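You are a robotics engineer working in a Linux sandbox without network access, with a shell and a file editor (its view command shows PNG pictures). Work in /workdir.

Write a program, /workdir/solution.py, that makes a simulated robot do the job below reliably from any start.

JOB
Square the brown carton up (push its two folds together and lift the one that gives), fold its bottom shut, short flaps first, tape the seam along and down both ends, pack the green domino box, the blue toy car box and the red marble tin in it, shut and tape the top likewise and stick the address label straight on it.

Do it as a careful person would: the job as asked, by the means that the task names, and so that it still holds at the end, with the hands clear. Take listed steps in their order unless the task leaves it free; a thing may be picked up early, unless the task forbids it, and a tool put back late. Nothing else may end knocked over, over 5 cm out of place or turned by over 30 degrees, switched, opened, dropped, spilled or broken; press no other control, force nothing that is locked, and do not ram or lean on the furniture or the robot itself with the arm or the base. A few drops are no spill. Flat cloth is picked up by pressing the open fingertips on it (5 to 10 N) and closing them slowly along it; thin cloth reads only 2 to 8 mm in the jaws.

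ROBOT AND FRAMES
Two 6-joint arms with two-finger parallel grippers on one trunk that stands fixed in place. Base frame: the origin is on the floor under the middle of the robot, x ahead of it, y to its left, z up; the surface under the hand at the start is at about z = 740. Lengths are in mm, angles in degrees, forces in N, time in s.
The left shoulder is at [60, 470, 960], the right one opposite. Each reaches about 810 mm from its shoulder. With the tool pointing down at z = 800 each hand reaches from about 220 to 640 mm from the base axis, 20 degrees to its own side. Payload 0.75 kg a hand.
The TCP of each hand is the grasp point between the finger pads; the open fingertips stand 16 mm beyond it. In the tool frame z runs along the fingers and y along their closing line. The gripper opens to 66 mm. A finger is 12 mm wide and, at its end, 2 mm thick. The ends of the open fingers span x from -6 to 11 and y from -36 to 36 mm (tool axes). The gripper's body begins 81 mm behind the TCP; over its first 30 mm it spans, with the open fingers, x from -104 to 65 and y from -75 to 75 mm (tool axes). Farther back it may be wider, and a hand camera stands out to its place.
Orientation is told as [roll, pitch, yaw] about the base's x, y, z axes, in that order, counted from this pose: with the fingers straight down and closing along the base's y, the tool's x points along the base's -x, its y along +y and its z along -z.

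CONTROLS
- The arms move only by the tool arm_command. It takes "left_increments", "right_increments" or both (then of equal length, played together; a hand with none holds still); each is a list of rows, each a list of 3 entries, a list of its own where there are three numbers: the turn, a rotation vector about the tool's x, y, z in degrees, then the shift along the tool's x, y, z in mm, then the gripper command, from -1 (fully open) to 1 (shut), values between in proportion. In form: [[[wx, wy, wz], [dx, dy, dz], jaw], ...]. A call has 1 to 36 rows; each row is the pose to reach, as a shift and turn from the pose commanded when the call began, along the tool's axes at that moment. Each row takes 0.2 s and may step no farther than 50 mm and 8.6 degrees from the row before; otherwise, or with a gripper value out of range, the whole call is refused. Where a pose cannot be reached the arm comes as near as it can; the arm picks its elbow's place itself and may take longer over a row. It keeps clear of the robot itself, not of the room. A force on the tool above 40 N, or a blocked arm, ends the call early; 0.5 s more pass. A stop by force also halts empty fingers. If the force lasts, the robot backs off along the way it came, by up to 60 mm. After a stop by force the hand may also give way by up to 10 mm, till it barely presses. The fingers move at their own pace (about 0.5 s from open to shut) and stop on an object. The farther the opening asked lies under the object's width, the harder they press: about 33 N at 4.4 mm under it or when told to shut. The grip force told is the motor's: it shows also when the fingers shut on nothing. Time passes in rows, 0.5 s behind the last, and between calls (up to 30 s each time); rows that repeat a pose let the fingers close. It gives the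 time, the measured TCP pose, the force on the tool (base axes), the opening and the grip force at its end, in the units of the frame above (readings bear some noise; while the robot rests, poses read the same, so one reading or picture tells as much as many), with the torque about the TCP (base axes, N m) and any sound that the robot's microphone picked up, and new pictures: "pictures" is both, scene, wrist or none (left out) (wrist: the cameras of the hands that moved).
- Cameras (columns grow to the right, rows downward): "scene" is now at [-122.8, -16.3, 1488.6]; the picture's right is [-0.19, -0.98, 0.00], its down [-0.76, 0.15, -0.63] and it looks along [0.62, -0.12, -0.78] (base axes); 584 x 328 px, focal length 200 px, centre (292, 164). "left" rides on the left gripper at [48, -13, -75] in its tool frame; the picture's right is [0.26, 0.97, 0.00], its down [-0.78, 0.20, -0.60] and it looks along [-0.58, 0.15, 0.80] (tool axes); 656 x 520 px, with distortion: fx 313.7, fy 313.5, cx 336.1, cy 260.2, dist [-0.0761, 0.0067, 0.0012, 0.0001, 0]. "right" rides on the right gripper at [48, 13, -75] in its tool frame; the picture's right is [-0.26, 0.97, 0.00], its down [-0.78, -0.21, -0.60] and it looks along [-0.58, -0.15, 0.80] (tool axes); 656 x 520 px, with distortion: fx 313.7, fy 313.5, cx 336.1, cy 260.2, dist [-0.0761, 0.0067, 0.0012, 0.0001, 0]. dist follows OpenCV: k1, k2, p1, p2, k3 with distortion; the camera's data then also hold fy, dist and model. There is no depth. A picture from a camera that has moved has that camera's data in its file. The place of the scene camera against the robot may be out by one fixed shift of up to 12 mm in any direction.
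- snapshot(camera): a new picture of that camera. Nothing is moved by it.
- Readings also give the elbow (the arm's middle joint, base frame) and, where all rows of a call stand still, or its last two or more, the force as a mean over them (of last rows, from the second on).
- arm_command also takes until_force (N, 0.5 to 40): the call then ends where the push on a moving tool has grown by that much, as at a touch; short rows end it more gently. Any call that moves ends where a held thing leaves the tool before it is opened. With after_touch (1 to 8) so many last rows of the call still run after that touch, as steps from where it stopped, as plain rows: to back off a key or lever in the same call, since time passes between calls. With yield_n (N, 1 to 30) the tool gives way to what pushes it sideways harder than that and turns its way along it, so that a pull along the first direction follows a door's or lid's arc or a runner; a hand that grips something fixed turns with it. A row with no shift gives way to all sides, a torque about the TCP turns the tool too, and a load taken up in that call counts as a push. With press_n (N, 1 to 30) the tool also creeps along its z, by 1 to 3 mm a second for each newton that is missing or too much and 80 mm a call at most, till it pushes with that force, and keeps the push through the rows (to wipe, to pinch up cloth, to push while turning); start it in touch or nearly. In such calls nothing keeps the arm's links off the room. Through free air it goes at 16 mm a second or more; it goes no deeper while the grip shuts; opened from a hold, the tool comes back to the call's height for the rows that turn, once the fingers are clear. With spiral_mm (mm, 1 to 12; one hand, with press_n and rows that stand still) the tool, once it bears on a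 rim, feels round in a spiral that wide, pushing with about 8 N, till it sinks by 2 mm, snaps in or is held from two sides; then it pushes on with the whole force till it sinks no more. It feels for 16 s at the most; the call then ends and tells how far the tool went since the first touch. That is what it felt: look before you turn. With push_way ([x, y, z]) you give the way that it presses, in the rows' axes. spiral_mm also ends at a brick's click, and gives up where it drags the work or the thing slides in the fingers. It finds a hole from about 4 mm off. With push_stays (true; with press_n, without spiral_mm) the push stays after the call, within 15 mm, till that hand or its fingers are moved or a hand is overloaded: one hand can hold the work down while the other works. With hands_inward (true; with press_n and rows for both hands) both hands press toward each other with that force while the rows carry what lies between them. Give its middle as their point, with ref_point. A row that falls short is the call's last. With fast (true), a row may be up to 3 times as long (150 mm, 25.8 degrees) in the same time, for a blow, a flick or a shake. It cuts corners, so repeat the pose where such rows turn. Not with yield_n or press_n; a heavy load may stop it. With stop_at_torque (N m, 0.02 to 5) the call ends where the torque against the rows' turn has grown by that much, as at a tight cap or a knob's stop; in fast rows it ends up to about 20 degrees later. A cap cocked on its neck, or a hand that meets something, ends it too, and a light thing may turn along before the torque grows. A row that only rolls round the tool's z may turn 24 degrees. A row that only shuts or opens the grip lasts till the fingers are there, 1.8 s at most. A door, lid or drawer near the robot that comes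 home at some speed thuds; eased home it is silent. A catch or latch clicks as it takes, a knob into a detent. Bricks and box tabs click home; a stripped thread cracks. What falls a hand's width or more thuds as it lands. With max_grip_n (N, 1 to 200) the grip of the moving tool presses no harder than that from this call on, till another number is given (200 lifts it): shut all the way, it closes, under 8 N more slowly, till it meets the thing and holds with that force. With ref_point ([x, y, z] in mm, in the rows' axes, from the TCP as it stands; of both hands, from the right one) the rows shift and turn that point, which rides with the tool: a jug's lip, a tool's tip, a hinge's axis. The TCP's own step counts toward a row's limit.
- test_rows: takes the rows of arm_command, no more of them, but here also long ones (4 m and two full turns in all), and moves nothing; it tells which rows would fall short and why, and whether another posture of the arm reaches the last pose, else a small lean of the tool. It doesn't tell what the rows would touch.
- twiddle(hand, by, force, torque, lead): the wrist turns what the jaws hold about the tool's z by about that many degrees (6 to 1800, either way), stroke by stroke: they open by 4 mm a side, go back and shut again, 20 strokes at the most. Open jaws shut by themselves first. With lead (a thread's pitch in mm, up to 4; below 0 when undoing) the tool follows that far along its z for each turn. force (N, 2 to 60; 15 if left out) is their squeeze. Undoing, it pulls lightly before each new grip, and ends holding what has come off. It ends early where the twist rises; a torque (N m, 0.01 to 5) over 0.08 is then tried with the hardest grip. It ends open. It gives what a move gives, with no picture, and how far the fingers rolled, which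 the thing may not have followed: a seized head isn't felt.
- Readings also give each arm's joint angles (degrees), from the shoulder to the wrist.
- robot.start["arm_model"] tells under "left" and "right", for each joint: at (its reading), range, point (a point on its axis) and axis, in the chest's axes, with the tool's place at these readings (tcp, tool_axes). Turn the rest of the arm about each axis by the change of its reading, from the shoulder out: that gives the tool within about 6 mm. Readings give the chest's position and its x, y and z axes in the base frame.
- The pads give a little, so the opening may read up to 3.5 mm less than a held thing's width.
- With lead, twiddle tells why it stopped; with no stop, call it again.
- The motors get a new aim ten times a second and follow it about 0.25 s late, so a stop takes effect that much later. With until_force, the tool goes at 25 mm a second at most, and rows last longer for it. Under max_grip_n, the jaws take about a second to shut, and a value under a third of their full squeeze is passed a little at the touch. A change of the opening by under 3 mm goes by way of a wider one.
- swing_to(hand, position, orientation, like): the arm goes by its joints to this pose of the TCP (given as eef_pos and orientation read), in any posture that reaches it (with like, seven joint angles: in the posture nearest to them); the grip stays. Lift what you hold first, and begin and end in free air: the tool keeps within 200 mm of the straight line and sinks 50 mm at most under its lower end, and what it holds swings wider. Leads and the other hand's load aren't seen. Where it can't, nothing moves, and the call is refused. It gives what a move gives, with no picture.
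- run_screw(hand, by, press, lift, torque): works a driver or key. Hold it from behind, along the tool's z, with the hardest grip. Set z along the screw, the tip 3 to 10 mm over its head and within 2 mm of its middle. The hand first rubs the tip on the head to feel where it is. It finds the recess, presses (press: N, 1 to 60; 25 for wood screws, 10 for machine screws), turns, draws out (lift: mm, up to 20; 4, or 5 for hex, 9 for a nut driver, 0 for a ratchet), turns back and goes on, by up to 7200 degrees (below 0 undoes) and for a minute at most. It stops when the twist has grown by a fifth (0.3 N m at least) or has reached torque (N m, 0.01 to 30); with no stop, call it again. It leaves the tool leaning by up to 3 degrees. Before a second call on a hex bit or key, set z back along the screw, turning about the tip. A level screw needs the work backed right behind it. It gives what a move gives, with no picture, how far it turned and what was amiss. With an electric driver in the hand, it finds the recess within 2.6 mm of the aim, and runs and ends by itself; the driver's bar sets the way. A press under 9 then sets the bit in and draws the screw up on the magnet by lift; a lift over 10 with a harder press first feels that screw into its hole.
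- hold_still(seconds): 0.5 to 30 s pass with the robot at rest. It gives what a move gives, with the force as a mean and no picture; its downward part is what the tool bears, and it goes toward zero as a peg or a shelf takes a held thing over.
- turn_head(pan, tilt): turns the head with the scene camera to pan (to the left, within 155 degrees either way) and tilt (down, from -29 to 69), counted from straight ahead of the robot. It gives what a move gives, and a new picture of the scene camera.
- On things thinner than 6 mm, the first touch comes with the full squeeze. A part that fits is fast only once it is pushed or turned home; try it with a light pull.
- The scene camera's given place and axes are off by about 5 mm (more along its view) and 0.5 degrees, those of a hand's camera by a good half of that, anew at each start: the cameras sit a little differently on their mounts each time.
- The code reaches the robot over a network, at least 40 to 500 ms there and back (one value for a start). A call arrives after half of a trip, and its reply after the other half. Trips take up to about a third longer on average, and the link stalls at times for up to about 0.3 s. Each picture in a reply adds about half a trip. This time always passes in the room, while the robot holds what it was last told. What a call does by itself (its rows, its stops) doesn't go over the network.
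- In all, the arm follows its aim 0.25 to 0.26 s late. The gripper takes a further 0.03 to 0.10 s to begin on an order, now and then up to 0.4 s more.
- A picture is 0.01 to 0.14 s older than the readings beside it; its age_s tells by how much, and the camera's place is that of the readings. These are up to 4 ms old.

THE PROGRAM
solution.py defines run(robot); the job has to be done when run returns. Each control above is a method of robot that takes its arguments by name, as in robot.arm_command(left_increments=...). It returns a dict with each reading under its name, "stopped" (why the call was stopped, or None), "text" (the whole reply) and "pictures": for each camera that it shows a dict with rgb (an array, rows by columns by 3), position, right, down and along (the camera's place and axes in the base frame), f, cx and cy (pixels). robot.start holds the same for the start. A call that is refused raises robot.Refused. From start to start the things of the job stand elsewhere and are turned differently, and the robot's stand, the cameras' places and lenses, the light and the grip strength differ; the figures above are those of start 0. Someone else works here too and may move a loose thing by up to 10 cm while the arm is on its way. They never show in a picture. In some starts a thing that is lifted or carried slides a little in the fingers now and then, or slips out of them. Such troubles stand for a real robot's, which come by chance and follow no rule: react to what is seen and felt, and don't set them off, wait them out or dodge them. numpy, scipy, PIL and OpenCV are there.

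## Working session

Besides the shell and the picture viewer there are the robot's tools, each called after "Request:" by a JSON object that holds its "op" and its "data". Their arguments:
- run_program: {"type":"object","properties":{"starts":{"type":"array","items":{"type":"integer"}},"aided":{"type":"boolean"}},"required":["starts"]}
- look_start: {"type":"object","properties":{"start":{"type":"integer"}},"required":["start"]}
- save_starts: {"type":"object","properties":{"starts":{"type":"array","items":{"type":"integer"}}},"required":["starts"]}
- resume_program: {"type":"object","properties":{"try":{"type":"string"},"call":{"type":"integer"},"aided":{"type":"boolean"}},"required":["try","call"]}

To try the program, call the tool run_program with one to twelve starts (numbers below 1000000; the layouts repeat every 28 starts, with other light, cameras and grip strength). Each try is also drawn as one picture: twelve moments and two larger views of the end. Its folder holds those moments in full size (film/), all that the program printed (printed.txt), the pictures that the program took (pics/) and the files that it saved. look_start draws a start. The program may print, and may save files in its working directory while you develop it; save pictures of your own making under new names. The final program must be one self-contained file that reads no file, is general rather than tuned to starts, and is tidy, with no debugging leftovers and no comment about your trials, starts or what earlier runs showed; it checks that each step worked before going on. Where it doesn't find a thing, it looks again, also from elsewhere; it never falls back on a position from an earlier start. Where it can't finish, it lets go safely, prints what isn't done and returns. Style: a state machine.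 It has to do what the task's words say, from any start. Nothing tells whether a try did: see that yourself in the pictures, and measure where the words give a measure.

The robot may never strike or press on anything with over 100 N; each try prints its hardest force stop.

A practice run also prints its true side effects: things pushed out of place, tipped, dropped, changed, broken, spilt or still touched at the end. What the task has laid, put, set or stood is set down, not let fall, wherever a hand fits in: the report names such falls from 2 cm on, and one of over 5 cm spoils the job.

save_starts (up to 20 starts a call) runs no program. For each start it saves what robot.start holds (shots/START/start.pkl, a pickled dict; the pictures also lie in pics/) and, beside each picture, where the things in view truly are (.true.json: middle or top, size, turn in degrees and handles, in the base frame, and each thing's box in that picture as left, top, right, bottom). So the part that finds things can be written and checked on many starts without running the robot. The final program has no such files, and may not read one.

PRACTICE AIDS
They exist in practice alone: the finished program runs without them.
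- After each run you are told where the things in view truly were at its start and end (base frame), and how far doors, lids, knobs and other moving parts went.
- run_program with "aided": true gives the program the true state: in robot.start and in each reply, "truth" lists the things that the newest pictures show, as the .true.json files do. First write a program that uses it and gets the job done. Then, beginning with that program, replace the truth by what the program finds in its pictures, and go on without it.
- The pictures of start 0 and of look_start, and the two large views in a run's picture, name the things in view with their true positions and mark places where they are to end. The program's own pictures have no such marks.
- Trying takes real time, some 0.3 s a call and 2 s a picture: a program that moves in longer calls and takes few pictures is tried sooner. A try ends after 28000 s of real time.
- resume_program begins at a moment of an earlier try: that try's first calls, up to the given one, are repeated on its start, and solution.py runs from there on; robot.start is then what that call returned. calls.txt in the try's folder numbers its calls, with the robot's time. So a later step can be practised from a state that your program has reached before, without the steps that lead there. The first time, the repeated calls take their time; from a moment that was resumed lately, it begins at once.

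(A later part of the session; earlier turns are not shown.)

Request:
{"op": "run_program", "data": {"starts": [135,136,137,138,139,140,141,142,143,144,145,146], "aided": false}}

```text
start 135: the program ran to its end; ended at 1195 s after 495 calls; force stops 0; side effects: none; picture: runs/094_start135/film.png
truly, at the start (base frame, mm): brown carton middle [456.0, -55.0, 742.0], turned -96.0 degrees; green domino box middle [400.0, 150.0, 758.0], turned -3.0 degrees; brown carton inside top [411.0, -50.0, 828.0], turned -96.0 degrees; blue toy car box middle [379.0, 333.0, 760.0], turned 67.0 degrees; red marble tin middle [360.0, -420.0, 766.0], turned -90.0 degrees; address label middle [573.0, 190.0, 815.0], turned -90.0 degrees; brown carton back bottom flap middle [344.0, -214.0, 752.0], turned to 0.0 degrees (shut 90.0, open 0.0); brown carton back wall middle [437.0, -224.0, 752.0], turned to 178.0 degrees (shut 90.0, open 0.0); brown carton front bottom flap middle [362.0, -45.0, 742.0], turned to 0.0 degrees (shut 90.0, open 0.0); brown carton back top flap middle [530.0, -234.0, 752.0], turned to 0.0 degrees (shut 90.0, open 0.0); brown carton left bottom flap middle [370.0, -10.0, 749.0], turned to 0.0 degrees (shut 90.0, open 0.0); brown carton left wall middle [459.0, -20.0, 749.0], turned to 2.0 degrees (shut 90.0, open 0.0); brown carton front top flap middle [549.0, -66.0, 742.0], turned to 0.0 degrees (shut 90.0, open 0.0); brown carton left top flap middle [549.0, -30.0, 749.0], turned to 0.0 degrees (shut 90.0, open 0.0); label feeder middle [606.0, 190.0, 777.0], turned -90.0 degrees; red tape gun middle [519.0, -466.0, 769.0], turned 10.0 degrees
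truly, at the end (base frame, mm): brown carton middle [326.0, -147.0, 792.0], turned 140.0 degrees; address label middle [360.0, -99.0, 845.0], turned -130.0 degrees; red tape gun middle [523.0, -464.0, 769.0], turned 12.0 degrees; brown carton left top flap middle [440.0, -131.0, 837.0], turned to 92.6 degrees (shut 90.0, open 0.0); brown carton left wall middle [474.0, -159.0, 792.0], turned to 88.8 degrees (shut 90.0, open 0.0); brown carton front top flap middle [354.0, -114.0, 843.0], turned to 90.2 degrees (shut 90.0, open 0.0); label feeder middle [606.0, 190.0, 777.0], turned -90.0 degrees
truly, parts that move: brown carton back bottom flap turns from 90 (shut) to 0 (open) degrees: 0 at the start, 0 to 90.6 on the way, 90 at the end; brown carton back wall turns from 90 (shut) to 0 (open) degrees: 178 at the start, 45 to 178 on the way, 91.2 at the end; brown carton front bottom flap turns from 90 (shut) to 0 (open) degrees: 0 at the start, 0 to 90.8 on the way, 90.3 at the end; brown carton back top flap turns from 90 (shut) to 0 (open) degrees: 0 at the start, -2.6 to 90.3 on the way, 90 at the end; brown carton left bottom flap turns from 90 (shut) to 0 (open) degrees: 0 at the start, 0 to 166.9 on the way, 89.8 at the end; brown carton left wall turns from 90 (shut) to 0 (open) degrees: 2 at the start, 2 to 135 on the way, 88.8 at the end; brown carton front top flap turns from 90 (shut) to 0 (open) degrees: 0 at the start, -0.2 to 90.4 on the way, 90.2 at the end; brown carton left top flap turns from 90 (shut) to 0 (open) degrees: 0 at the start, 0 to 162.1 on the way, 92.6 at the end

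start 136: the program ran to its end; ended at 1119 s after 531 calls; force stops 0; side effects: none; picture: runs/094_start136/film.png
truly, at the start (base frame, mm): brown carton middle [410.0, -173.0, 742.0], turned -78.0 degrees; green domino box middle [337.0, 189.0, 758.0], turned 91.0 degrees; brown carton inside top [366.0, -182.0, 828.0], turned -78.0 degrees; blue toy car box middle [245.0, 227.0, 760.0], turned -74.0 degrees; red marble tin middle [249.0, -373.0, 766.0], turned -83.0 degrees; address label middle [481.0, 166.0, 815.0], turned -106.0 degrees; label feeder middle [513.0, 156.0, 777.0], turned -106.0 degrees; brown carton back wall middle [444.0, -340.0, 752.0], turned to 178.0 degrees (shut 90.0, open 0.0); brown carton back bottom flap middle [352.0, -358.0, 752.0], turned to 0.0 degrees (shut 90.0, open 0.0); brown carton front bottom flap middle [318.0, -192.0, 742.0], turned to 0.0 degrees (shut 90.0, open 0.0); brown carton left bottom flap middle [315.0, -157.0, 749.0], turned to 0.0 degrees (shut 90.0, open 0.0); brown carton left wall middle [403.0, -139.0, 749.0], turned to 2.0 degrees (shut 90.0, open 0.0); brown carton back top flap middle [536.0, -321.0, 752.0], turned to 0.0 degrees (shut 90.0, open 0.0); brown carton left top flap middle [491.0, -121.0, 749.0], turned to 0.0 degrees (shut 90.0, open 0.0); brown carton front top flap middle [502.0, -154.0, 742.0], turned to 0.0 degrees (shut 90.0, open 0.0); red tape gun middle [509.0, -516.0, 769.0], turned -8.0 degrees
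truly, at the end (base frame, mm): brown carton middle [332.0, -145.0, 792.0], turned 139.0 degrees; address label middle [366.0, -97.0, 845.0], turned -131.0 degrees; red tape gun middle [512.0, -512.0, 769.0], turned -2.0 degrees; brown carton left top flap middle [446.0, -131.0, 839.0], turned to 90.4 degrees (shut 90.0, open 0.0); brown carton left wall middle [479.0, -158.0, 792.0], turned to 88.4 degrees (shut 90.0, open 0.0); brown carton front top flap middle [360.0, -112.0, 843.0], turned to 90.2 degrees (shut 90.0, open 0.0); label feeder middle [513.0, 156.0, 777.0], turned -106.0 degrees
truly, parts that move: brown carton back wall turns from 90 (shut) to 0 (open) degrees: 178 at the start, 45 to 178 on the way, 91.6 at the end; brown carton back bottom flap turns from 90 (shut) to 0 (open) degrees: 0 at the start, 0 to 90.5 on the way, 90 at the end; brown carton front bottom flap turns from 90 (shut) to 0 (open) degrees: 0 at the start, 0 to 90.7 on the way, 90.2 at the end; brown carton left bottom flap turns from 90 (shut) to 0 (open) degrees: 0 at the start, 0 to 156.2 on the way, 89.8 at the end; brown carton left wall turns from 90 (shut) to 0 (open) degrees: 2 at the start, 2 to 135 on the way, 88.4 at the end; brown carton back top flap turns from 90 (shut) to 0 (open) degrees: 0 at the start, -3.4 to 90.3 on the way, 90 at the end; brown carton left top flap turns from 90 (shut) to 0 (open) degrees: 0 at the start, 0 to 161 on the way, 90.4 at the end; brown carton front top flap turns from 90 (shut) to 0 (open) degrees: 0 at the start, -0.4 to 90.3 on the way, 90.2 at the end

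start 137: the program ran to its end; ended at 1053 s after 489 calls; force stops 0; side effects: none; picture: runs/094_start137/film.png
truly, at the start (base frame, mm): brown carton middle [505.0, -45.0, 742.0], turned -90.0 degrees; green domino box middle [492.0, 203.0, 758.0], turned 16.0 degrees; brown carton inside top [460.0, -45.0, 828.0], turned -90.0 degrees; blue toy car box middle [572.0, 318.0, 760.0], turned 139.0 degrees; red marble tin middle [410.0, -420.0, 766.0], turned -90.0 degrees; address label middle [623.0, 190.0, 815.0], turned -90.0 degrees; brown carton front bottom flap middle [411.0, -45.0, 742.0], turned to 0.0 degrees (shut 90.0, open 0.0); brown carton back bottom flap middle [411.0, -215.0, 752.0], turned to 0.0 degrees (shut 90.0, open 0.0); brown carton left bottom flap middle [415.0, -10.0, 749.0], turned to 0.0 degrees (shut 90.0, open 0.0); brown carton back wall middle [505.0, -215.0, 752.0], turned to 178.0 degrees (shut 90.0, open 0.0); brown carton left wall middle [505.0, -10.0, 749.0], turned to 2.0 degrees (shut 90.0, open 0.0); brown carton front top flap middle [599.0, -45.0, 742.0], turned to 0.0 degrees (shut 90.0, open 0.0); brown carton left top flap middle [595.0, -10.0, 749.0], turned to 0.0 degrees (shut 90.0, open 0.0); brown carton back top flap middle [599.0, -215.0, 752.0], turned to 0.0 degrees (shut 90.0, open 0.0); label feeder middle [656.0, 190.0, 777.0], turned -90.0 degrees
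truly, at the end (base frame, mm): brown carton middle [353.0, -149.0, 792.0], turned 139.0 degrees; address label middle [390.0, -100.0, 845.0], turned -130.0 degrees; red tape gun middle [572.0, -463.0, 769.0], turned 11.0 degrees; brown carton left top flap middle [468.0, -134.0, 838.0], turned to 91.9 degrees (shut 90.0, open 0.0); brown carton left wall middle [501.0, -162.0, 792.0], turned to 88.7 degrees (shut 90.0, open 0.0); brown carton front top flap middle [382.0, -116.0, 843.0], turned to 90.2 degrees (shut 90.0, open 0.0); label feeder middle [656.0, 190.0, 777.0], turned -90.0 degrees
truly, parts that move: brown carton front bottom flap turns from 90 (shut) to 0 (open) degrees: 0 at the start, 0 to 90.9 on the way, 90 at the end; brown carton back bottom flap turns from 90 (shut) to 0 (open) degrees: 0 at the start, 0 to 90.7 on the way, 90 at the end; brown carton left bottom flap turns from 90 (shut) to 0 (open) degrees: 0 at the start, 0 to 161.7 on the way, 89.8 at the end; brown carton back wall turns from 90 (shut) to 0 (open) degrees: 178 at the start, 45 to 178 on the way, 91.3 at the end; brown carton left wall turns from 90 (shut) to 0 (open) degrees: 2 at the start, 2 to 135 on the way, 88.7 at the end; brown carton front top flap turns from 90 (shut) to 0 (open) degrees: 0 at the start, -0.7 to 90.4 on the way, 90.2 at the end; brown carton left top flap turns from 90 (shut) to 0 (open) degrees: 0 at the start, 0 to 166.7 on the way, 91.9 at the end; brown carton back top flap turns from 90 (shut) to 0 (open) degrees: 0 at the start, -3.4 to 90.3 on the way, 90 at the end

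start 138: the program ran to its end; ended at 1196 s after 503 calls; force stops 0; side effects: none; picture: runs/094_start138/film.png
truly, at the start (base frame, mm): brown carton middle [505.0, -45.0, 742.0], turned -90.0 degrees; green domino box middle [504.0, 132.0, 758.0], turned -176.0 degrees; brown carton inside top [460.0, -45.0, 828.0], turned -90.0 degrees; blue toy car box middle [551.0, 321.0, 760.0], turned -130.0 degrees; red marble tin middle [410.0, -420.0, 766.0], turned -90.0 degrees; address label middle [623.0, 190.0, 815.0], turned -90.0 degrees; brown carton left bottom flap middle [415.0, -10.0, 749.0], turned to 0.0 degrees (shut 90.0, open 0.0); brown carton front bottom flap middle [411.0, -45.0, 742.0], turned to 0.0 degrees (shut 90.0, open 0.0); brown carton left wall middle [505.0, -10.0, 749.0], turned to 2.0 degrees (shut 90.0, open 0.0); brown carton back bottom flap middle [411.0, -215.0, 752.0], turned to 0.0 degrees (shut 90.0, open 0.0); brown carton left top flap middle [595.0, -10.0, 749.0], turned to 0.0 degrees (shut 90.0, open 0.0); brown carton front top flap middle [599.0, -45.0, 742.0], turned to 0.0 degrees (shut 90.0, open 0.0); label feeder middle [656.0, 190.0, 777.0], turned -90.0 degrees; brown carton back wall middle [505.0, -215.0, 752.0], turned to 178.0 degrees (shut 90.0, open 0.0)
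truly, at the end (base frame, mm): brown carton middle [353.0, -145.0, 792.0], turned 140.0 degrees; address label middle [385.0, -98.0, 845.0], turned -129.0 degrees; red tape gun middle [574.0, -466.0, 769.0], turned 10.0 degrees; brown carton left top flap middle [468.0, -128.0, 839.0], turned to 89.9 degrees (shut 90.0, open 0.0); brown carton left wall middle [502.0, -155.0, 792.0], turned to 89.9 degrees (shut 90.0, open 0.0); brown carton front top flap middle [380.0, -112.0, 843.0], turned to 90.2 degrees (shut 90.0, open 0.0)
truly, parts that move: brown carton left bottom flap turns from 90 (shut) to 0 (open) degrees: 0 at the start, 0 to 150.6 on the way, 89.8 at the end; brown carton front bottom flap turns from 90 (shut) to 0 (open) degrees: 0 at the start, 0 to 90.6 on the way, 90.1 at the end; brown carton left wall turns from 90 (shut) to 0 (open) degrees: 2 at the start, 2 to 135 on the way, 89.9 at the end; brown carton back bottom flap turns from 90 (shut) to 0 (open) degrees: 0 at the start, 0 to 90.4 on the way, 90 at the end; brown carton left top flap turns from 90 (shut) to 0 (open) degrees: 0 at the start, 0 to 157 on the way, 89.9 at the end; brown carton front top flap turns from 90 (shut) to 0 (open) degrees: 0 at the start, -0.3 to 90.3 on the way, 90.2 at the end; brown carton back wall turns from 90 (shut) to 0 (open) degrees: 178 at the start, 45 to 178 on the way, 90.1 at the end; brown carton back top flap turns from 90 (shut) to 0 (open) degrees: 0 at the start, -4 to 90.3 on the way, 90 at the end

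start 139: the program ran to its end; ended at 1101 s after 520 calls; force stops 0; side effects: none; picture: runs/094_start139/film.png
truly, at the start (base frame, mm): brown carton middle [499.0, -114.0, 742.0], turned -92.0 degrees; green domino box middle [513.0, 105.0, 758.0], turned -180.0 degrees; brown carton inside top [454.0, -112.0, 828.0], turned -92.0 degrees; blue toy car box middle [533.0, 242.0, 760.0], turned 91.0 degrees; red marble tin middle [353.0, -465.0, 766.0], turned -23.0 degrees; address label middle [623.0, 140.0, 815.0], turned -90.0 degrees; brown carton left bottom flap middle [410.0, -75.0, 749.0], turned to 0.0 degrees (shut 90.0, open 0.0); brown carton front bottom flap middle [405.0, -110.0, 742.0], turned to 0.0 degrees (shut 90.0, open 0.0); brown carton back bottom flap middle [399.0, -280.0, 752.0], turned to 0.0 degrees (shut 90.0, open 0.0); brown carton left wall middle [500.0, -78.0, 749.0], turned to 2.0 degrees (shut 90.0, open 0.0); brown carton back wall middle [492.0, -283.0, 752.0], turned to 178.0 degrees (shut 90.0, open 0.0)
truly, at the end (base frame, mm): brown carton middle [357.0, -144.0, 792.0], turned 139.0 degrees; address label middle [396.0, -95.0, 845.0], turned -130.0 degrees; red tape gun middle [580.0, -511.0, 769.0], turned 11.0 degrees; brown carton left top flap middle [472.0, -129.0, 839.0], turned to 90.0 degrees (shut 90.0, open 0.0); brown carton left wall middle [505.0, -157.0, 792.0], turned to 88.9 degrees (shut 90.0, open 0.0); brown carton front top flap middle [385.0, -111.0, 843.0], turned to 90.2 degrees (shut 90.0, open 0.0)
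truly, parts that move: brown carton left bottom flap turns from 90 (shut) to 0 (open) degrees: 0 at the start, 0 to 160.3 on the way, 89.8 at the end; brown carton front bottom flap turns from 90 (shut) to 0 (open) degrees: 0 at the start, 0 to 90.7 on the way, 90.1 at the end; brown carton back bottom flap turns from 90 (shut) to 0 (open) degrees: 0 at the start, 0 to 90.5 on the way, 90.1 at the end; brown carton left wall turns from 90 (shut) to 0 (open) degrees: 2 at the start, 2 to 135 on the way, 88.9 at the end; brown carton back wall turns from 90 (shut) to 0 (open) degrees: 178 at the start, 45 to 178 on the way, 91.1 at the end; brown carton back top flap turns from 90 (shut) to 0 (open) degrees: 0 at the start, -3.4 to 90.3 on the way, 90.1 at the end; brown carton left top flap turns from 90 (shut) to 0 (open) degrees: 0 at the start, 0 to 159.6 on the way, 90 at the end; brown carton front top flap turns from 90 (shut) to 0 (open) degrees: 0 at the start, -0.2 to 90.3 on the way, 90.2 at the end

start 140: the program ran to its end; ended at 1158 s after 543 calls; force stops 0; side effects: none; picture: runs/094_start140/film.png
truly, at the start (base frame, mm): brown carton middle [419.0, -63.0, 742.0], turned -74.0 degrees; green domino box middle [451.0, 163.0, 758.0], turned 131.0 degrees; brown carton inside top [376.0, -76.0, 828.0], turned -74.0 degrees; blue toy car box middle [504.0, 304.0, 760.0], turned 11.0 degrees; red marble tin middle [321.0, -396.0, 766.0], turned -101.0 degrees; address label middle [606.0, 181.0, 815.0], turned -103.0 degrees; brown carton left bottom flap middle [323.0, -55.0, 749.0], turned to 0.0 degrees (shut 90.0, open 0.0); brown carton front bottom flap middle [329.0, -90.0, 742.0], turned to 0.0 degrees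 (shut 90.0, open 0.0); brown carton left wall middle [409.0, -30.0, 749.0], turned to 2.0 degrees (shut 90.0, open 0.0); brown carton back bottom flap middle [377.0, -253.0, 752.0], turned to 0.0 degrees (shut 90.0, open 0.0); brown carton left top flap middle [496.0, -4.0, 749.0], turned to 0.0 degrees (shut 90.0, open 0.0); brown carton back wall middle [467.0, -226.0, 752.0], turned to 178.0 degrees (shut 90.0, open 0.0); brown carton front top flap middle [509.0, -37.0, 742.0], turned to 0.0 degrees (shut 90.0, open 0.0); label feeder middle [638.0, 174.0, 777.0], turned -103.0 degrees; brown carton back top flap middle [557.0, -200.0, 752.0], turned to 0.0 degrees (shut 90.0, open 0.0)
truly, at the end (base frame, mm): brown carton middle [333.0, -143.0, 792.0], turned 139.0 degrees; address label middle [368.0, -95.0, 845.0], turned -131.0 degrees; red tape gun middle [550.0, -464.0, 769.0], turned -7.0 degrees; brown carton left top flap middle [446.0, -127.0, 839.0], turned to 90.4 degrees (shut 90.0, open 0.0); brown carton left wall middle [480.0, -154.0, 792.0], turned to 88.0 degrees (shut 90.0, open 0.0); brown carton front top flap middle [361.0, -110.0, 843.0], turned to 90.2 degrees (shut 90.0, open 0.0)
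truly, parts that move: brown carton left bottom flap turns from 90 (shut) to 0 (open) degrees: 0 at the start, 0 to 153.8 on the way, 89.8 at the end; brown carton front bottom flap turns from 90 (shut) to 0 (open) degrees: 0 at the start, 0 to 90.6 on the way, 90 at the end; brown carton left wall turns from 90 (shut) to 0 (open) degrees: 2 at the start, 2 to 135 on the way, 88 at the end; brown carton back bottom flap turns from 90 (shut) to 0 (open) degrees: 0 at the start, 0 to 90.5 on the way, 90 at the end; brown carton left top flap turns from 90 (shut) to 0 (open) degrees: 0 at the start, 0 to 160 on the way, 90.4 at the end; brown carton back wall turns from 90 (shut) to 0 (open) degrees: 178 at the start, 45 to 178 on the way, 92 at the end; brown carton front top flap turns from 90 (shut) to 0 (open) degrees: 0 at the start, -0.5 to 90.3 on the way, 90.2 at the end; brown carton back top flap turns from 90 (shut) to 0 (open) degrees: 0 at the start, -3.1 to 90.3 on the way, 90 at the end
fetch_gun: stopped in row 2 (right hand): the held thing left the tool; the commanded pose is now the measured one

start 141: the program ran to its end; ended at 1121 s after 529 calls; force stops 0; side effects: none; picture: runs/094_start141/film.png
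truly, at the start (base frame, mm): green domino box middle [450.0, 150.0, 758.0], turned -3.0 degrees; brown carton inside top [460.0, -45.0, 828.0], turned -90.0 degrees; blue toy car box middle [471.0, 270.0, 760.0], turned -179.0 degrees; red marble tin middle [410.0, -420.0, 766.0], turned -90.0 degrees; address label middle [623.0, 190.0, 815.0], turned -90.0 degrees; brown carton back bottom flap middle [411.0, -215.0, 752.0], turned to 0.0 degrees (shut 90.0, open 0.0); brown carton front bottom flap middle [411.0, -45.0, 742.0], turned to 0.0 degrees (shut 90.0, open 0.0); brown carton left bottom flap middle [415.0, -10.0, 749.0], turned to 0.0 degrees (shut 90.0, open 0.0); brown carton back wall middle [505.0, -215.0, 752.0], turned to 178.0 degrees (shut 90.0, open 0.0); brown carton left wall middle [505.0, -10.0, 749.0], turned to 2.0 degrees (shut 90.0, open 0.0); brown carton back top flap middle [599.0, -215.0, 752.0], turned to 0.0 degrees (shut 90.0, open 0.0); brown carton front top flap middle [599.0, -45.0, 742.0], turned to 0.0 degrees (shut 90.0, open 0.0); brown carton left top flap middle [595.0, -10.0, 749.0], turned to 0.0 degrees (shut 90.0, open 0.0)
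truly, at the end (base frame, mm): brown carton middle [357.0, -144.0, 792.0], turned 140.0 degrees; address label middle [392.0, -97.0, 845.0], turned -129.0 degrees; red tape gun middle [576.0, -464.0, 769.0], turned 10.0 degrees; brown carton left top flap middle [474.0, -127.0, 839.0], turned to 90.0 degrees (shut 90.0, open 0.0); brown carton left wall middle [507.0, -155.0, 792.0], turned to 90.3 degrees (shut 90.0, open 0.0); brown carton front top flap middle [385.0, -111.0, 843.0], turned to 90.2 degrees (shut 90.0, open 0.0); label feeder middle [656.0, 190.0, 777.0], turned -90.0 degrees
truly, parts that move: brown carton back bottom flap turns from 90 (shut) to 0 (open) degrees: 0 at the start, 0 to 90.4 on the way, 90.1 at the end; brown carton front bottom flap turns from 90 (shut) to 0 (open) degrees: 0 at the start, 0 to 90.7 on the way, 90 at the end; brown carton left bottom flap turns from 90 (shut) to 0 (open) degrees: 0 at the start, 0 to 155.8 on the way, 89.8 at the end; brown carton back wall turns from 90 (shut) to 0 (open) degrees: 178 at the start, 45 to 178 on the way, 89.7 at the end; brown carton left wall turns from 90 (shut) to 0 (open) degrees: 2 at the start, 2 to 135 on the way, 90.3 at the end; brown carton back top flap turns from 90 (shut) to 0 (open) degrees: 0 at the start, -3.1 to 90.3 on the way, 90 at the end; brown carton front top flap turns from 90 (shut) to 0 (open) degrees: 0 at the start, -0.1 to 90.3 on the way, 90.2 at the end; brown carton left top flap turns from 90 (shut) to 0 (open) degrees: 0 at the start, 0 to 158.5 on the way, 90 at the end

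start 142: the program ran to its end; ended at 1156 s after 481 calls; force stops 0; side effects: none; picture: runs/094_start142/film.png
truly, at the start (base frame, mm): brown carton middle [471.0, -91.0, 742.0], turned -100.0 degrees; green domino box middle [453.0, 155.0, 758.0], turned -131.0 degrees; brown carton inside top [427.0, -83.0, 828.0], turned -100.0 degrees; blue toy car box middle [424.0, 312.0, 760.0], turned -47.0 degrees; red marble tin middle [330.0, -479.0, 766.0], turned 57.0 degrees; address label middle [619.0, 177.0, 815.0], turned -74.0 degrees; brown carton back bottom flap middle [348.0, -242.0, 752.0], turned to 0.0 degrees (shut 90.0, open 0.0); brown carton front bottom flap middle [379.0, -75.0, 742.0], turned to 0.0 degrees (shut 90.0, open 0.0); brown carton left bottom flap middle [389.0, -41.0, 749.0], turned to 0.0 degrees (shut 90.0, open 0.0); brown carton back wall middle [441.0, -258.0, 752.0], turned to 178.0 degrees (shut 90.0, open 0.0); brown carton left wall middle [477.0, -57.0, 749.0], turned to 2.0 degrees (shut 90.0, open 0.0); label feeder middle [651.0, 187.0, 777.0], turned -74.0 degrees; brown carton back top flap middle [533.0, -275.0, 752.0], turned to 0.0 degrees (shut 90.0, open 0.0); brown carton front top flap middle [563.0, -108.0, 742.0], turned to 0.0 degrees (shut 90.0, open 0.0); brown carton left top flap middle [566.0, -73.0, 749.0], turned to 0.0 degrees (shut 90.0, open 0.0)
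truly, at the end (base frame, mm): brown carton middle [325.0, -149.0, 792.0], turned 139.0 degrees; address label middle [360.0, -102.0, 845.0], turned -131.0 degrees; red tape gun middle [576.0, -453.0, 769.0], turned 24.0 degrees; brown carton left top flap middle [440.0, -136.0, 837.0], turned to 92.7 degrees (shut 90.0, open 0.0); brown carton left wall middle [473.0, -164.0, 792.0], turned to 89.3 degrees (shut 90.0, open 0.0); brown carton front top flap middle [353.0, -117.0, 843.0], turned to 90.2 degrees (shut 90.0, open 0.0)
truly, parts that move: brown carton back bottom flap turns from 90 (shut) to 0 (open) degrees: 0 at the start, 0 to 90.7 on the way, 90 at the end; brown carton front bottom flap turns from 90 (shut) to 0 (open) degrees: 0 at the start, 0 to 90.9 on the way, 90.3 at the end; brown carton left bottom flap turns from 90 (shut) to 0 (open) degrees: 0 at the start, 0 to 154.5 on the way, 89.8 at the end; brown carton back wall turns from 90 (shut) to 0 (open) degrees: 178 at the start, 45 to 178 on the way, 90.7 at the end; brown carton left wall turns from 90 (shut) to 0 (open) degrees: 2 at the start, 2 to 135 on the way, 89.3 at the end; brown carton back top flap turns from 90 (shut) to 0 (open) degrees: 0 at the start, -2.5 to 90.3 on the way, 90 at the end; brown carton front top flap turns from 90 (shut) to 0 (open) degrees: 0 at the start, -0.2 to 90.5 on the way, 90.2 at the end; brown carton left top flap turns from 90 (shut) to 0 (open) degrees: 0 at the start, 0 to 162.6 on the way, 92.7 at the end

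start 143: the program ran to its end; ended at 1235 s after 512 calls; force stops 0; side effects: none; picture: runs/094_start143/film.png
truly, at the start (base frame, mm): brown carton middle [428.0, -24.0, 742.0], turned -80.0 degrees; green domino box middle [480.0, 151.0, 758.0], turned -5.0 degrees; brown carton inside top [384.0, -32.0, 828.0], turned -80.0 degrees; blue toy car box middle [446.0, 323.0, 760.0], turned 109.0 degrees; red marble tin middle [402.0, -407.0, 766.0], turned -79.0 degrees; address label middle [624.0, 171.0, 815.0], turned -98.0 degrees; brown carton back bottom flap middle [365.0, -208.0, 752.0], turned to 0.0 degrees (shut 90.0, open 0.0); brown carton front bottom flap middle [335.0, -40.0, 742.0], turned to 0.0 degrees (shut 90.0, open 0.0); brown carton left bottom flap middle [333.0, -5.0, 749.0], turned to 0.0 degrees (shut 90.0, open 0.0); brown carton back wall middle [457.0, -192.0, 752.0], turned to 178.0 degrees (shut 90.0, open 0.0); brown carton left wall middle [422.0, 10.0, 749.0], turned to 2.0 degrees (shut 90.0, open 0.0); brown carton back top flap middle [550.0, -175.0, 752.0], turned to 0.0 degrees (shut 90.0, open 0.0); brown carton front top flap middle [520.0, -8.0, 742.0], turned to 0.0 degrees (shut 90.0, open 0.0); brown carton left top flap middle [510.0, 26.0, 749.0], turned to 0.0 degrees (shut 90.0, open 0.0)
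truly, at the end (base frame, mm): brown carton middle [352.0, -144.0, 792.0], turned 140.0 degrees; address label middle [388.0, -98.0, 845.0], turned -130.0 degrees; red tape gun middle [639.0, -415.0, 769.0], turned 18.0 degrees; brown carton left top flap middle [469.0, -128.0, 839.0], turned to 90.0 degrees (shut 90.0, open 0.0); brown carton left wall middle [502.0, -156.0, 792.0], turned to 90.3 degrees (shut 90.0, open 0.0); brown carton front top flap middle [380.0, -111.0, 843.0], turned to 90.2 degrees (shut 90.0, open 0.0)
truly, parts that move: brown carton back bottom flap turns from 90 (shut) to 0 (open) degrees: 0 at the start, 0 to 90.6 on the way, 90 at the end; brown carton front bottom flap turns from 90 (shut) to 0 (open) degrees: 0 at the start, 0 to 90.7 on the way, 90.3 at the end; brown carton left bottom flap turns from 90 (shut) to 0 (open) degrees: 0 at the start, 0 to 144.3 on the way, 89.8 at the end; brown carton back wall turns from 90 (shut) to 0 (open) degrees: 178 at the start, 45 to 178 on the way, 89.7 at the end; brown carton left wall turns from 90 (shut) to 0 (open) degrees: 2 at the start, 2 to 135 on the way, 90.3 at the end; brown carton back top flap turns from 90 (shut) to 0 (open) degrees: 0 at the start, -6.3 to 90.3 on the way, 90 at the end; brown carton front top flap turns from 90 (shut) to 0 (open) degrees: 0 at the start, -3 to 90.3 on the way, 90.2 at the end; brown carton left top flap turns from 90 (shut) to 0 (open) degrees: 0 at the start, 0 to 157.3 on the way, 90 at the end
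pack: stopped in row 1 (right hand): the held thing left the tool; the commanded pose is now the measured one

start 144: the program ran to its end; ended at 1193 s after 487 calls; force stops 0; side effects: none; picture: runs/094_start144/film.png
truly, at the start (base frame, mm): brown carton middle [505.0, -45.0, 742.0], turned -90.0 degrees; green domino box middle [498.0, 168.0, 758.0], turned -170.0 degrees; brown carton inside top [460.0, -45.0, 828.0], turned -90.0 degrees; blue toy car box middle [498.0, 311.0, 760.0], turned 17.0 degrees; red marble tin middle [410.0, -420.0, 766.0], turned -90.0 degrees; address label middle [623.0, 190.0, 815.0], turned -90.0 degrees; brown carton back bottom flap middle [411.0, -215.0, 752.0], turned to 0.0 degrees (shut 90.0, open 0.0); brown carton back wall middle [505.0, -215.0, 752.0], turned to 178.0 degrees (shut 90.0, open 0.0); brown carton left bottom flap middle [415.0, -10.0, 749.0], turned to 0.0 degrees (shut 90.0, open 0.0); brown carton front bottom flap middle [411.0, -45.0, 742.0], turned to 0.0 degrees (shut 90.0, open 0.0); brown carton left wall middle [505.0, -10.0, 749.0], turned to 2.0 degrees (shut 90.0, open 0.0); brown carton back top flap middle [599.0, -215.0, 752.0], turned to 0.0 degrees (shut 90.0, open 0.0); brown carton front top flap middle [599.0, -45.0, 742.0], turned to 0.0 degrees (shut 90.0, open 0.0); brown carton left top flap middle [595.0, -10.0, 749.0], turned to 0.0 degrees (shut 90.0, open 0.0); label feeder middle [656.0, 190.0, 777.0], turned -90.0 degrees; red tape gun middle [569.0, -466.0, 769.0], turned 10.0 degrees
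truly, at the end (base frame, mm): brown carton middle [345.0, -142.0, 792.0], turned 139.0 degrees; address label middle [382.0, -94.0, 845.0], turned -131.0 degrees; red tape gun middle [574.0, -468.0, 769.0], turned 9.0 degrees; brown carton left top flap middle [460.0, -129.0, 839.0], turned to 90.0 degrees (shut 90.0, open 0.0); brown carton left wall middle [493.0, -157.0, 792.0], turned to 89.4 degrees (shut 90.0, open 0.0); brown carton front top flap middle [373.0, -110.0, 843.0], turned to 90.2 degrees (shut 90.0, open 0.0)
truly, parts that move: brown carton back bottom flap turns from 90 (shut) to 0 (open) degrees: 0 at the start, 0 to 90.6 on the way, 90 at the end; brown carton back wall turns from 90 (shut) to 0 (open) degrees: 178 at the start, 45 to 178 on the way, 90.6 at the end; brown carton left bottom flap turns from 90 (shut) to 0 (open) degrees: 0 at the start, 0 to 147.1 on the way, 89.8 at the end; brown carton front bottom flap turns from 90 (shut) to 0 (open) degrees: 0 at the start, 0 to 90.7 on the way, 90.2 at the end; brown carton left wall turns from 90 (shut) to 0 (open) degrees: 2 at the start, 2 to 135 on the way, 89.4 at the end; brown carton back top flap turns from 90 (shut) to 0 (open) degrees: 0 at the start, -7.3 to 90.3 on the way, 90 at the end; brown carton front top flap turns from 90 (shut) to 0 (open) degrees: 0 at the start, -2.8 to 90.3 on the way, 90.2 at the end; brown carton left top flap turns from 90 (shut) to 0 (open) degrees: 0 at the start, -0.5 to 158.5 on the way, 90 at the end

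start 145: the program ran to its end; ended at 1177 s after 514 calls; force stops 0; side effects: none; picture: runs/094_start145/film.png
truly, at the start (base frame, mm): brown carton middle [415.0, -71.0, 742.0], turned -104.0 degrees; green domino box middle [364.0, 148.0, 758.0], turned -13.0 degrees; brown carton inside top [372.0, -60.0, 828.0], turned -104.0 degrees; blue toy car box middle [412.0, 276.0, 760.0], turned 46.0 degrees; red marble tin middle [280.0, -436.0, 766.0], turned 13.0 degrees; address label middle [583.0, 155.0, 815.0], turned -67.0 degrees; brown carton back wall middle [375.0, -236.0, 752.0], turned to 178.0 degrees (shut 90.0, open 0.0); brown carton left bottom flap middle [336.0, -15.0, 749.0], turned to 0.0 degrees (shut 90.0, open 0.0); brown carton back bottom flap middle [283.0, -213.0, 752.0], turned to 0.0 degrees (shut 90.0, open 0.0); brown carton back top flap middle [466.0, -258.0, 752.0], turned to 0.0 degrees (shut 90.0, open 0.0); brown carton front bottom flap middle [324.0, -48.0, 742.0], turned to 0.0 degrees (shut 90.0, open 0.0); brown carton left wall middle [423.0, -37.0, 749.0], turned to 2.0 degrees (shut 90.0, open 0.0); brown carton left top flap middle [511.0, -58.0, 749.0], turned to 0.0 degrees (shut 90.0, open 0.0); brown carton front top flap middle [506.0, -93.0, 742.0], turned to 0.0 degrees (shut 90.0, open 0.0); label feeder middle [613.0, 168.0, 777.0], turned -67.0 degrees; red tape gun middle [508.0, -461.0, 769.0], turned -4.0 degrees
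truly, at the end (base frame, mm): brown carton middle [338.0, -139.0, 792.0], turned 140.0 degrees; address label middle [371.0, -90.0, 845.0], turned -127.0 degrees; red tape gun middle [507.0, -451.0, 769.0], turned 8.0 degrees; brown carton left top flap middle [453.0, -123.0, 839.0], turned to 90.0 degrees (shut 90.0, open 0.0); brown carton left wall middle [486.0, -151.0, 792.0], turned to 89.0 degrees (shut 90.0, open 0.0); brown carton front top flap middle [366.0, -106.0, 843.0], turned to 90.2 degrees (shut 90.0, open 0.0)
truly, parts that move: brown carton back wall turns from 90 (shut) to 0 (open) degrees: 178 at the start, 45 to 178 on the way, 91 at the end; brown carton left bottom flap turns from 90 (shut) to 0 (open) degrees: 0 at the start, 0 to 158.7 on the way, 89.8 at the end; brown carton back bottom flap turns from 90 (shut) to 0 (open) degrees: 0 at the start, 0 to 90.6 on the way, 90 at the end; brown carton back top flap turns from 90 (shut) to 0 (open) degrees: 0 at the start, -2.9 to 90.3 on the way, 90.2 at the end; brown carton front bottom flap turns from 90 (shut) to 0 (open) degrees: 0 at the start, 0 to 90.7 on the way, 90.2 at the end; brown carton left wall turns from 90 (shut) to 0 (open) degrees: 2 at the start, 2 to 135 on the way, 89 at the end; brown carton left top flap turns from 90 (shut) to 0 (open) degrees: 0 at the start, 0 to 158.6 on the way, 90 at the end; brown carton front top flap turns from 90 (shut) to 0 (open) degrees: 0 at the start, -0.3 to 90.3 on the way, 90.2 at the end

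start 146: the program ran to its end; ended at 1138 s after 514 calls; force stops 0; side effects: none; picture: runs/094_start146/film.png
truly, at the start (base frame, mm): brown carton middle [505.0, -45.0, 742.0], turned -90.0 degrees; green domino box middle [533.0, 184.0, 758.0], turned 86.0 degrees; brown carton inside top [460.0, -45.0, 828.0], turned -90.0 degrees; blue toy car box middle [426.0, 251.0, 760.0], turned 177.0 degrees; red marble tin middle [410.0, -420.0, 766.0], turned -90.0 degrees; address label middle [623.0, 190.0, 815.0], turned -90.0 degrees; brown carton back bottom flap middle [411.0, -215.0, 752.0], turned to 0.0 degrees (shut 90.0, open 0.0); brown carton front bottom flap middle [411.0, -45.0, 742.0], turned to 0.0 degrees (shut 90.0, open 0.0); brown carton left bottom flap middle [415.0, -10.0, 749.0], turned to 0.0 degrees (shut 90.0, open 0.0); brown carton back wall middle [505.0, -215.0, 752.0], turned to 178.0 degrees (shut 90.0, open 0.0); brown carton left wall middle [505.0, -10.0, 749.0], turned to 2.0 degrees (shut 90.0, open 0.0); brown carton back top flap middle [599.0, -215.0, 752.0], turned to 0.0 degrees (shut 90.0, open 0.0); brown carton front top flap middle [599.0, -45.0, 742.0], turned to 0.0 degrees (shut 90.0, open 0.0); brown carton left top flap middle [595.0, -10.0, 749.0], turned to 0.0 degrees (shut 90.0, open 0.0); label feeder middle [656.0, 190.0, 777.0], turned -90.0 degrees
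truly, at the end (base frame, mm): brown carton middle [351.0, -144.0, 792.0], turned 139.0 degrees; address label middle [385.0, -98.0, 845.0], turned -131.0 degrees; red tape gun middle [575.0, -461.0, 769.0], turned 9.0 degrees; brown carton left top flap middle [466.0, -130.0, 839.0], turned to 90.0 degrees (shut 90.0, open 0.0); brown carton left wall middle [499.0, -158.0, 792.0], turned to 89.0 degrees (shut 90.0, open 0.0); brown carton front top flap middle [380.0, -112.0, 843.0], turned to 90.2 degrees (shut 90.0, open 0.0)
truly, parts that move: brown carton back bottom flap turns from 90 (shut) to 0 (open) degrees: 0 at the start, 0 to 90.5 on the way, 90 at the end; brown carton front bottom flap turns from 90 (shut) to 0 (open) degrees: 0 at the start, 0 to 90.7 on the way, 90.3 at the end; brown carton left bottom flap turns from 90 (shut) to 0 (open) degrees: 0 at the start, 0 to 154.5 on the way, 89.8 at the end; brown carton back wall turns from 90 (shut) to 0 (open) degrees: 178 at the start, 45 to 178 on the way, 91 at the end; brown carton left wall turns from 90 (shut) to 0 (open) degrees: 2 at the start, 2 to 135 on the way, 89 at the end; brown carton back top flap turns from 90 (shut) to 0 (open) degrees: 0 at the start, -3.2 to 90.3 on the way, 90 at the end; brown carton front top flap turns from 90 (shut) to 0 (open) degrees: 0 at the start, -0.4 to 90.3 on the way, 90.2 at the end; brown carton left top flap turns from 90 (shut) to 0 (open) degrees: 0 at the start, 0 to 160.2 on the way, 90 at the end
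```

```bash
cd /workdir && md5sum solution.py dev/final_094.py && ls runs | tail -5 && python3 tools/fv.py 094 135 136 137 138 139 140 && cp view/a.png view/a1.png && python3 tools/fv.py 094 141 142 143 144 145 146 && cp view/a.png view/a2.png
```

```text
91fcbaa9f3f914cbd2fb33722e2ab5b9  solution.py
91fcbaa9f3f914cbd2fb33722e2ab5b9  dev/final_094.py
sight_22.pk
sight_25.pk
sight_7.pk
sight_8.pk
truecams.pk
```

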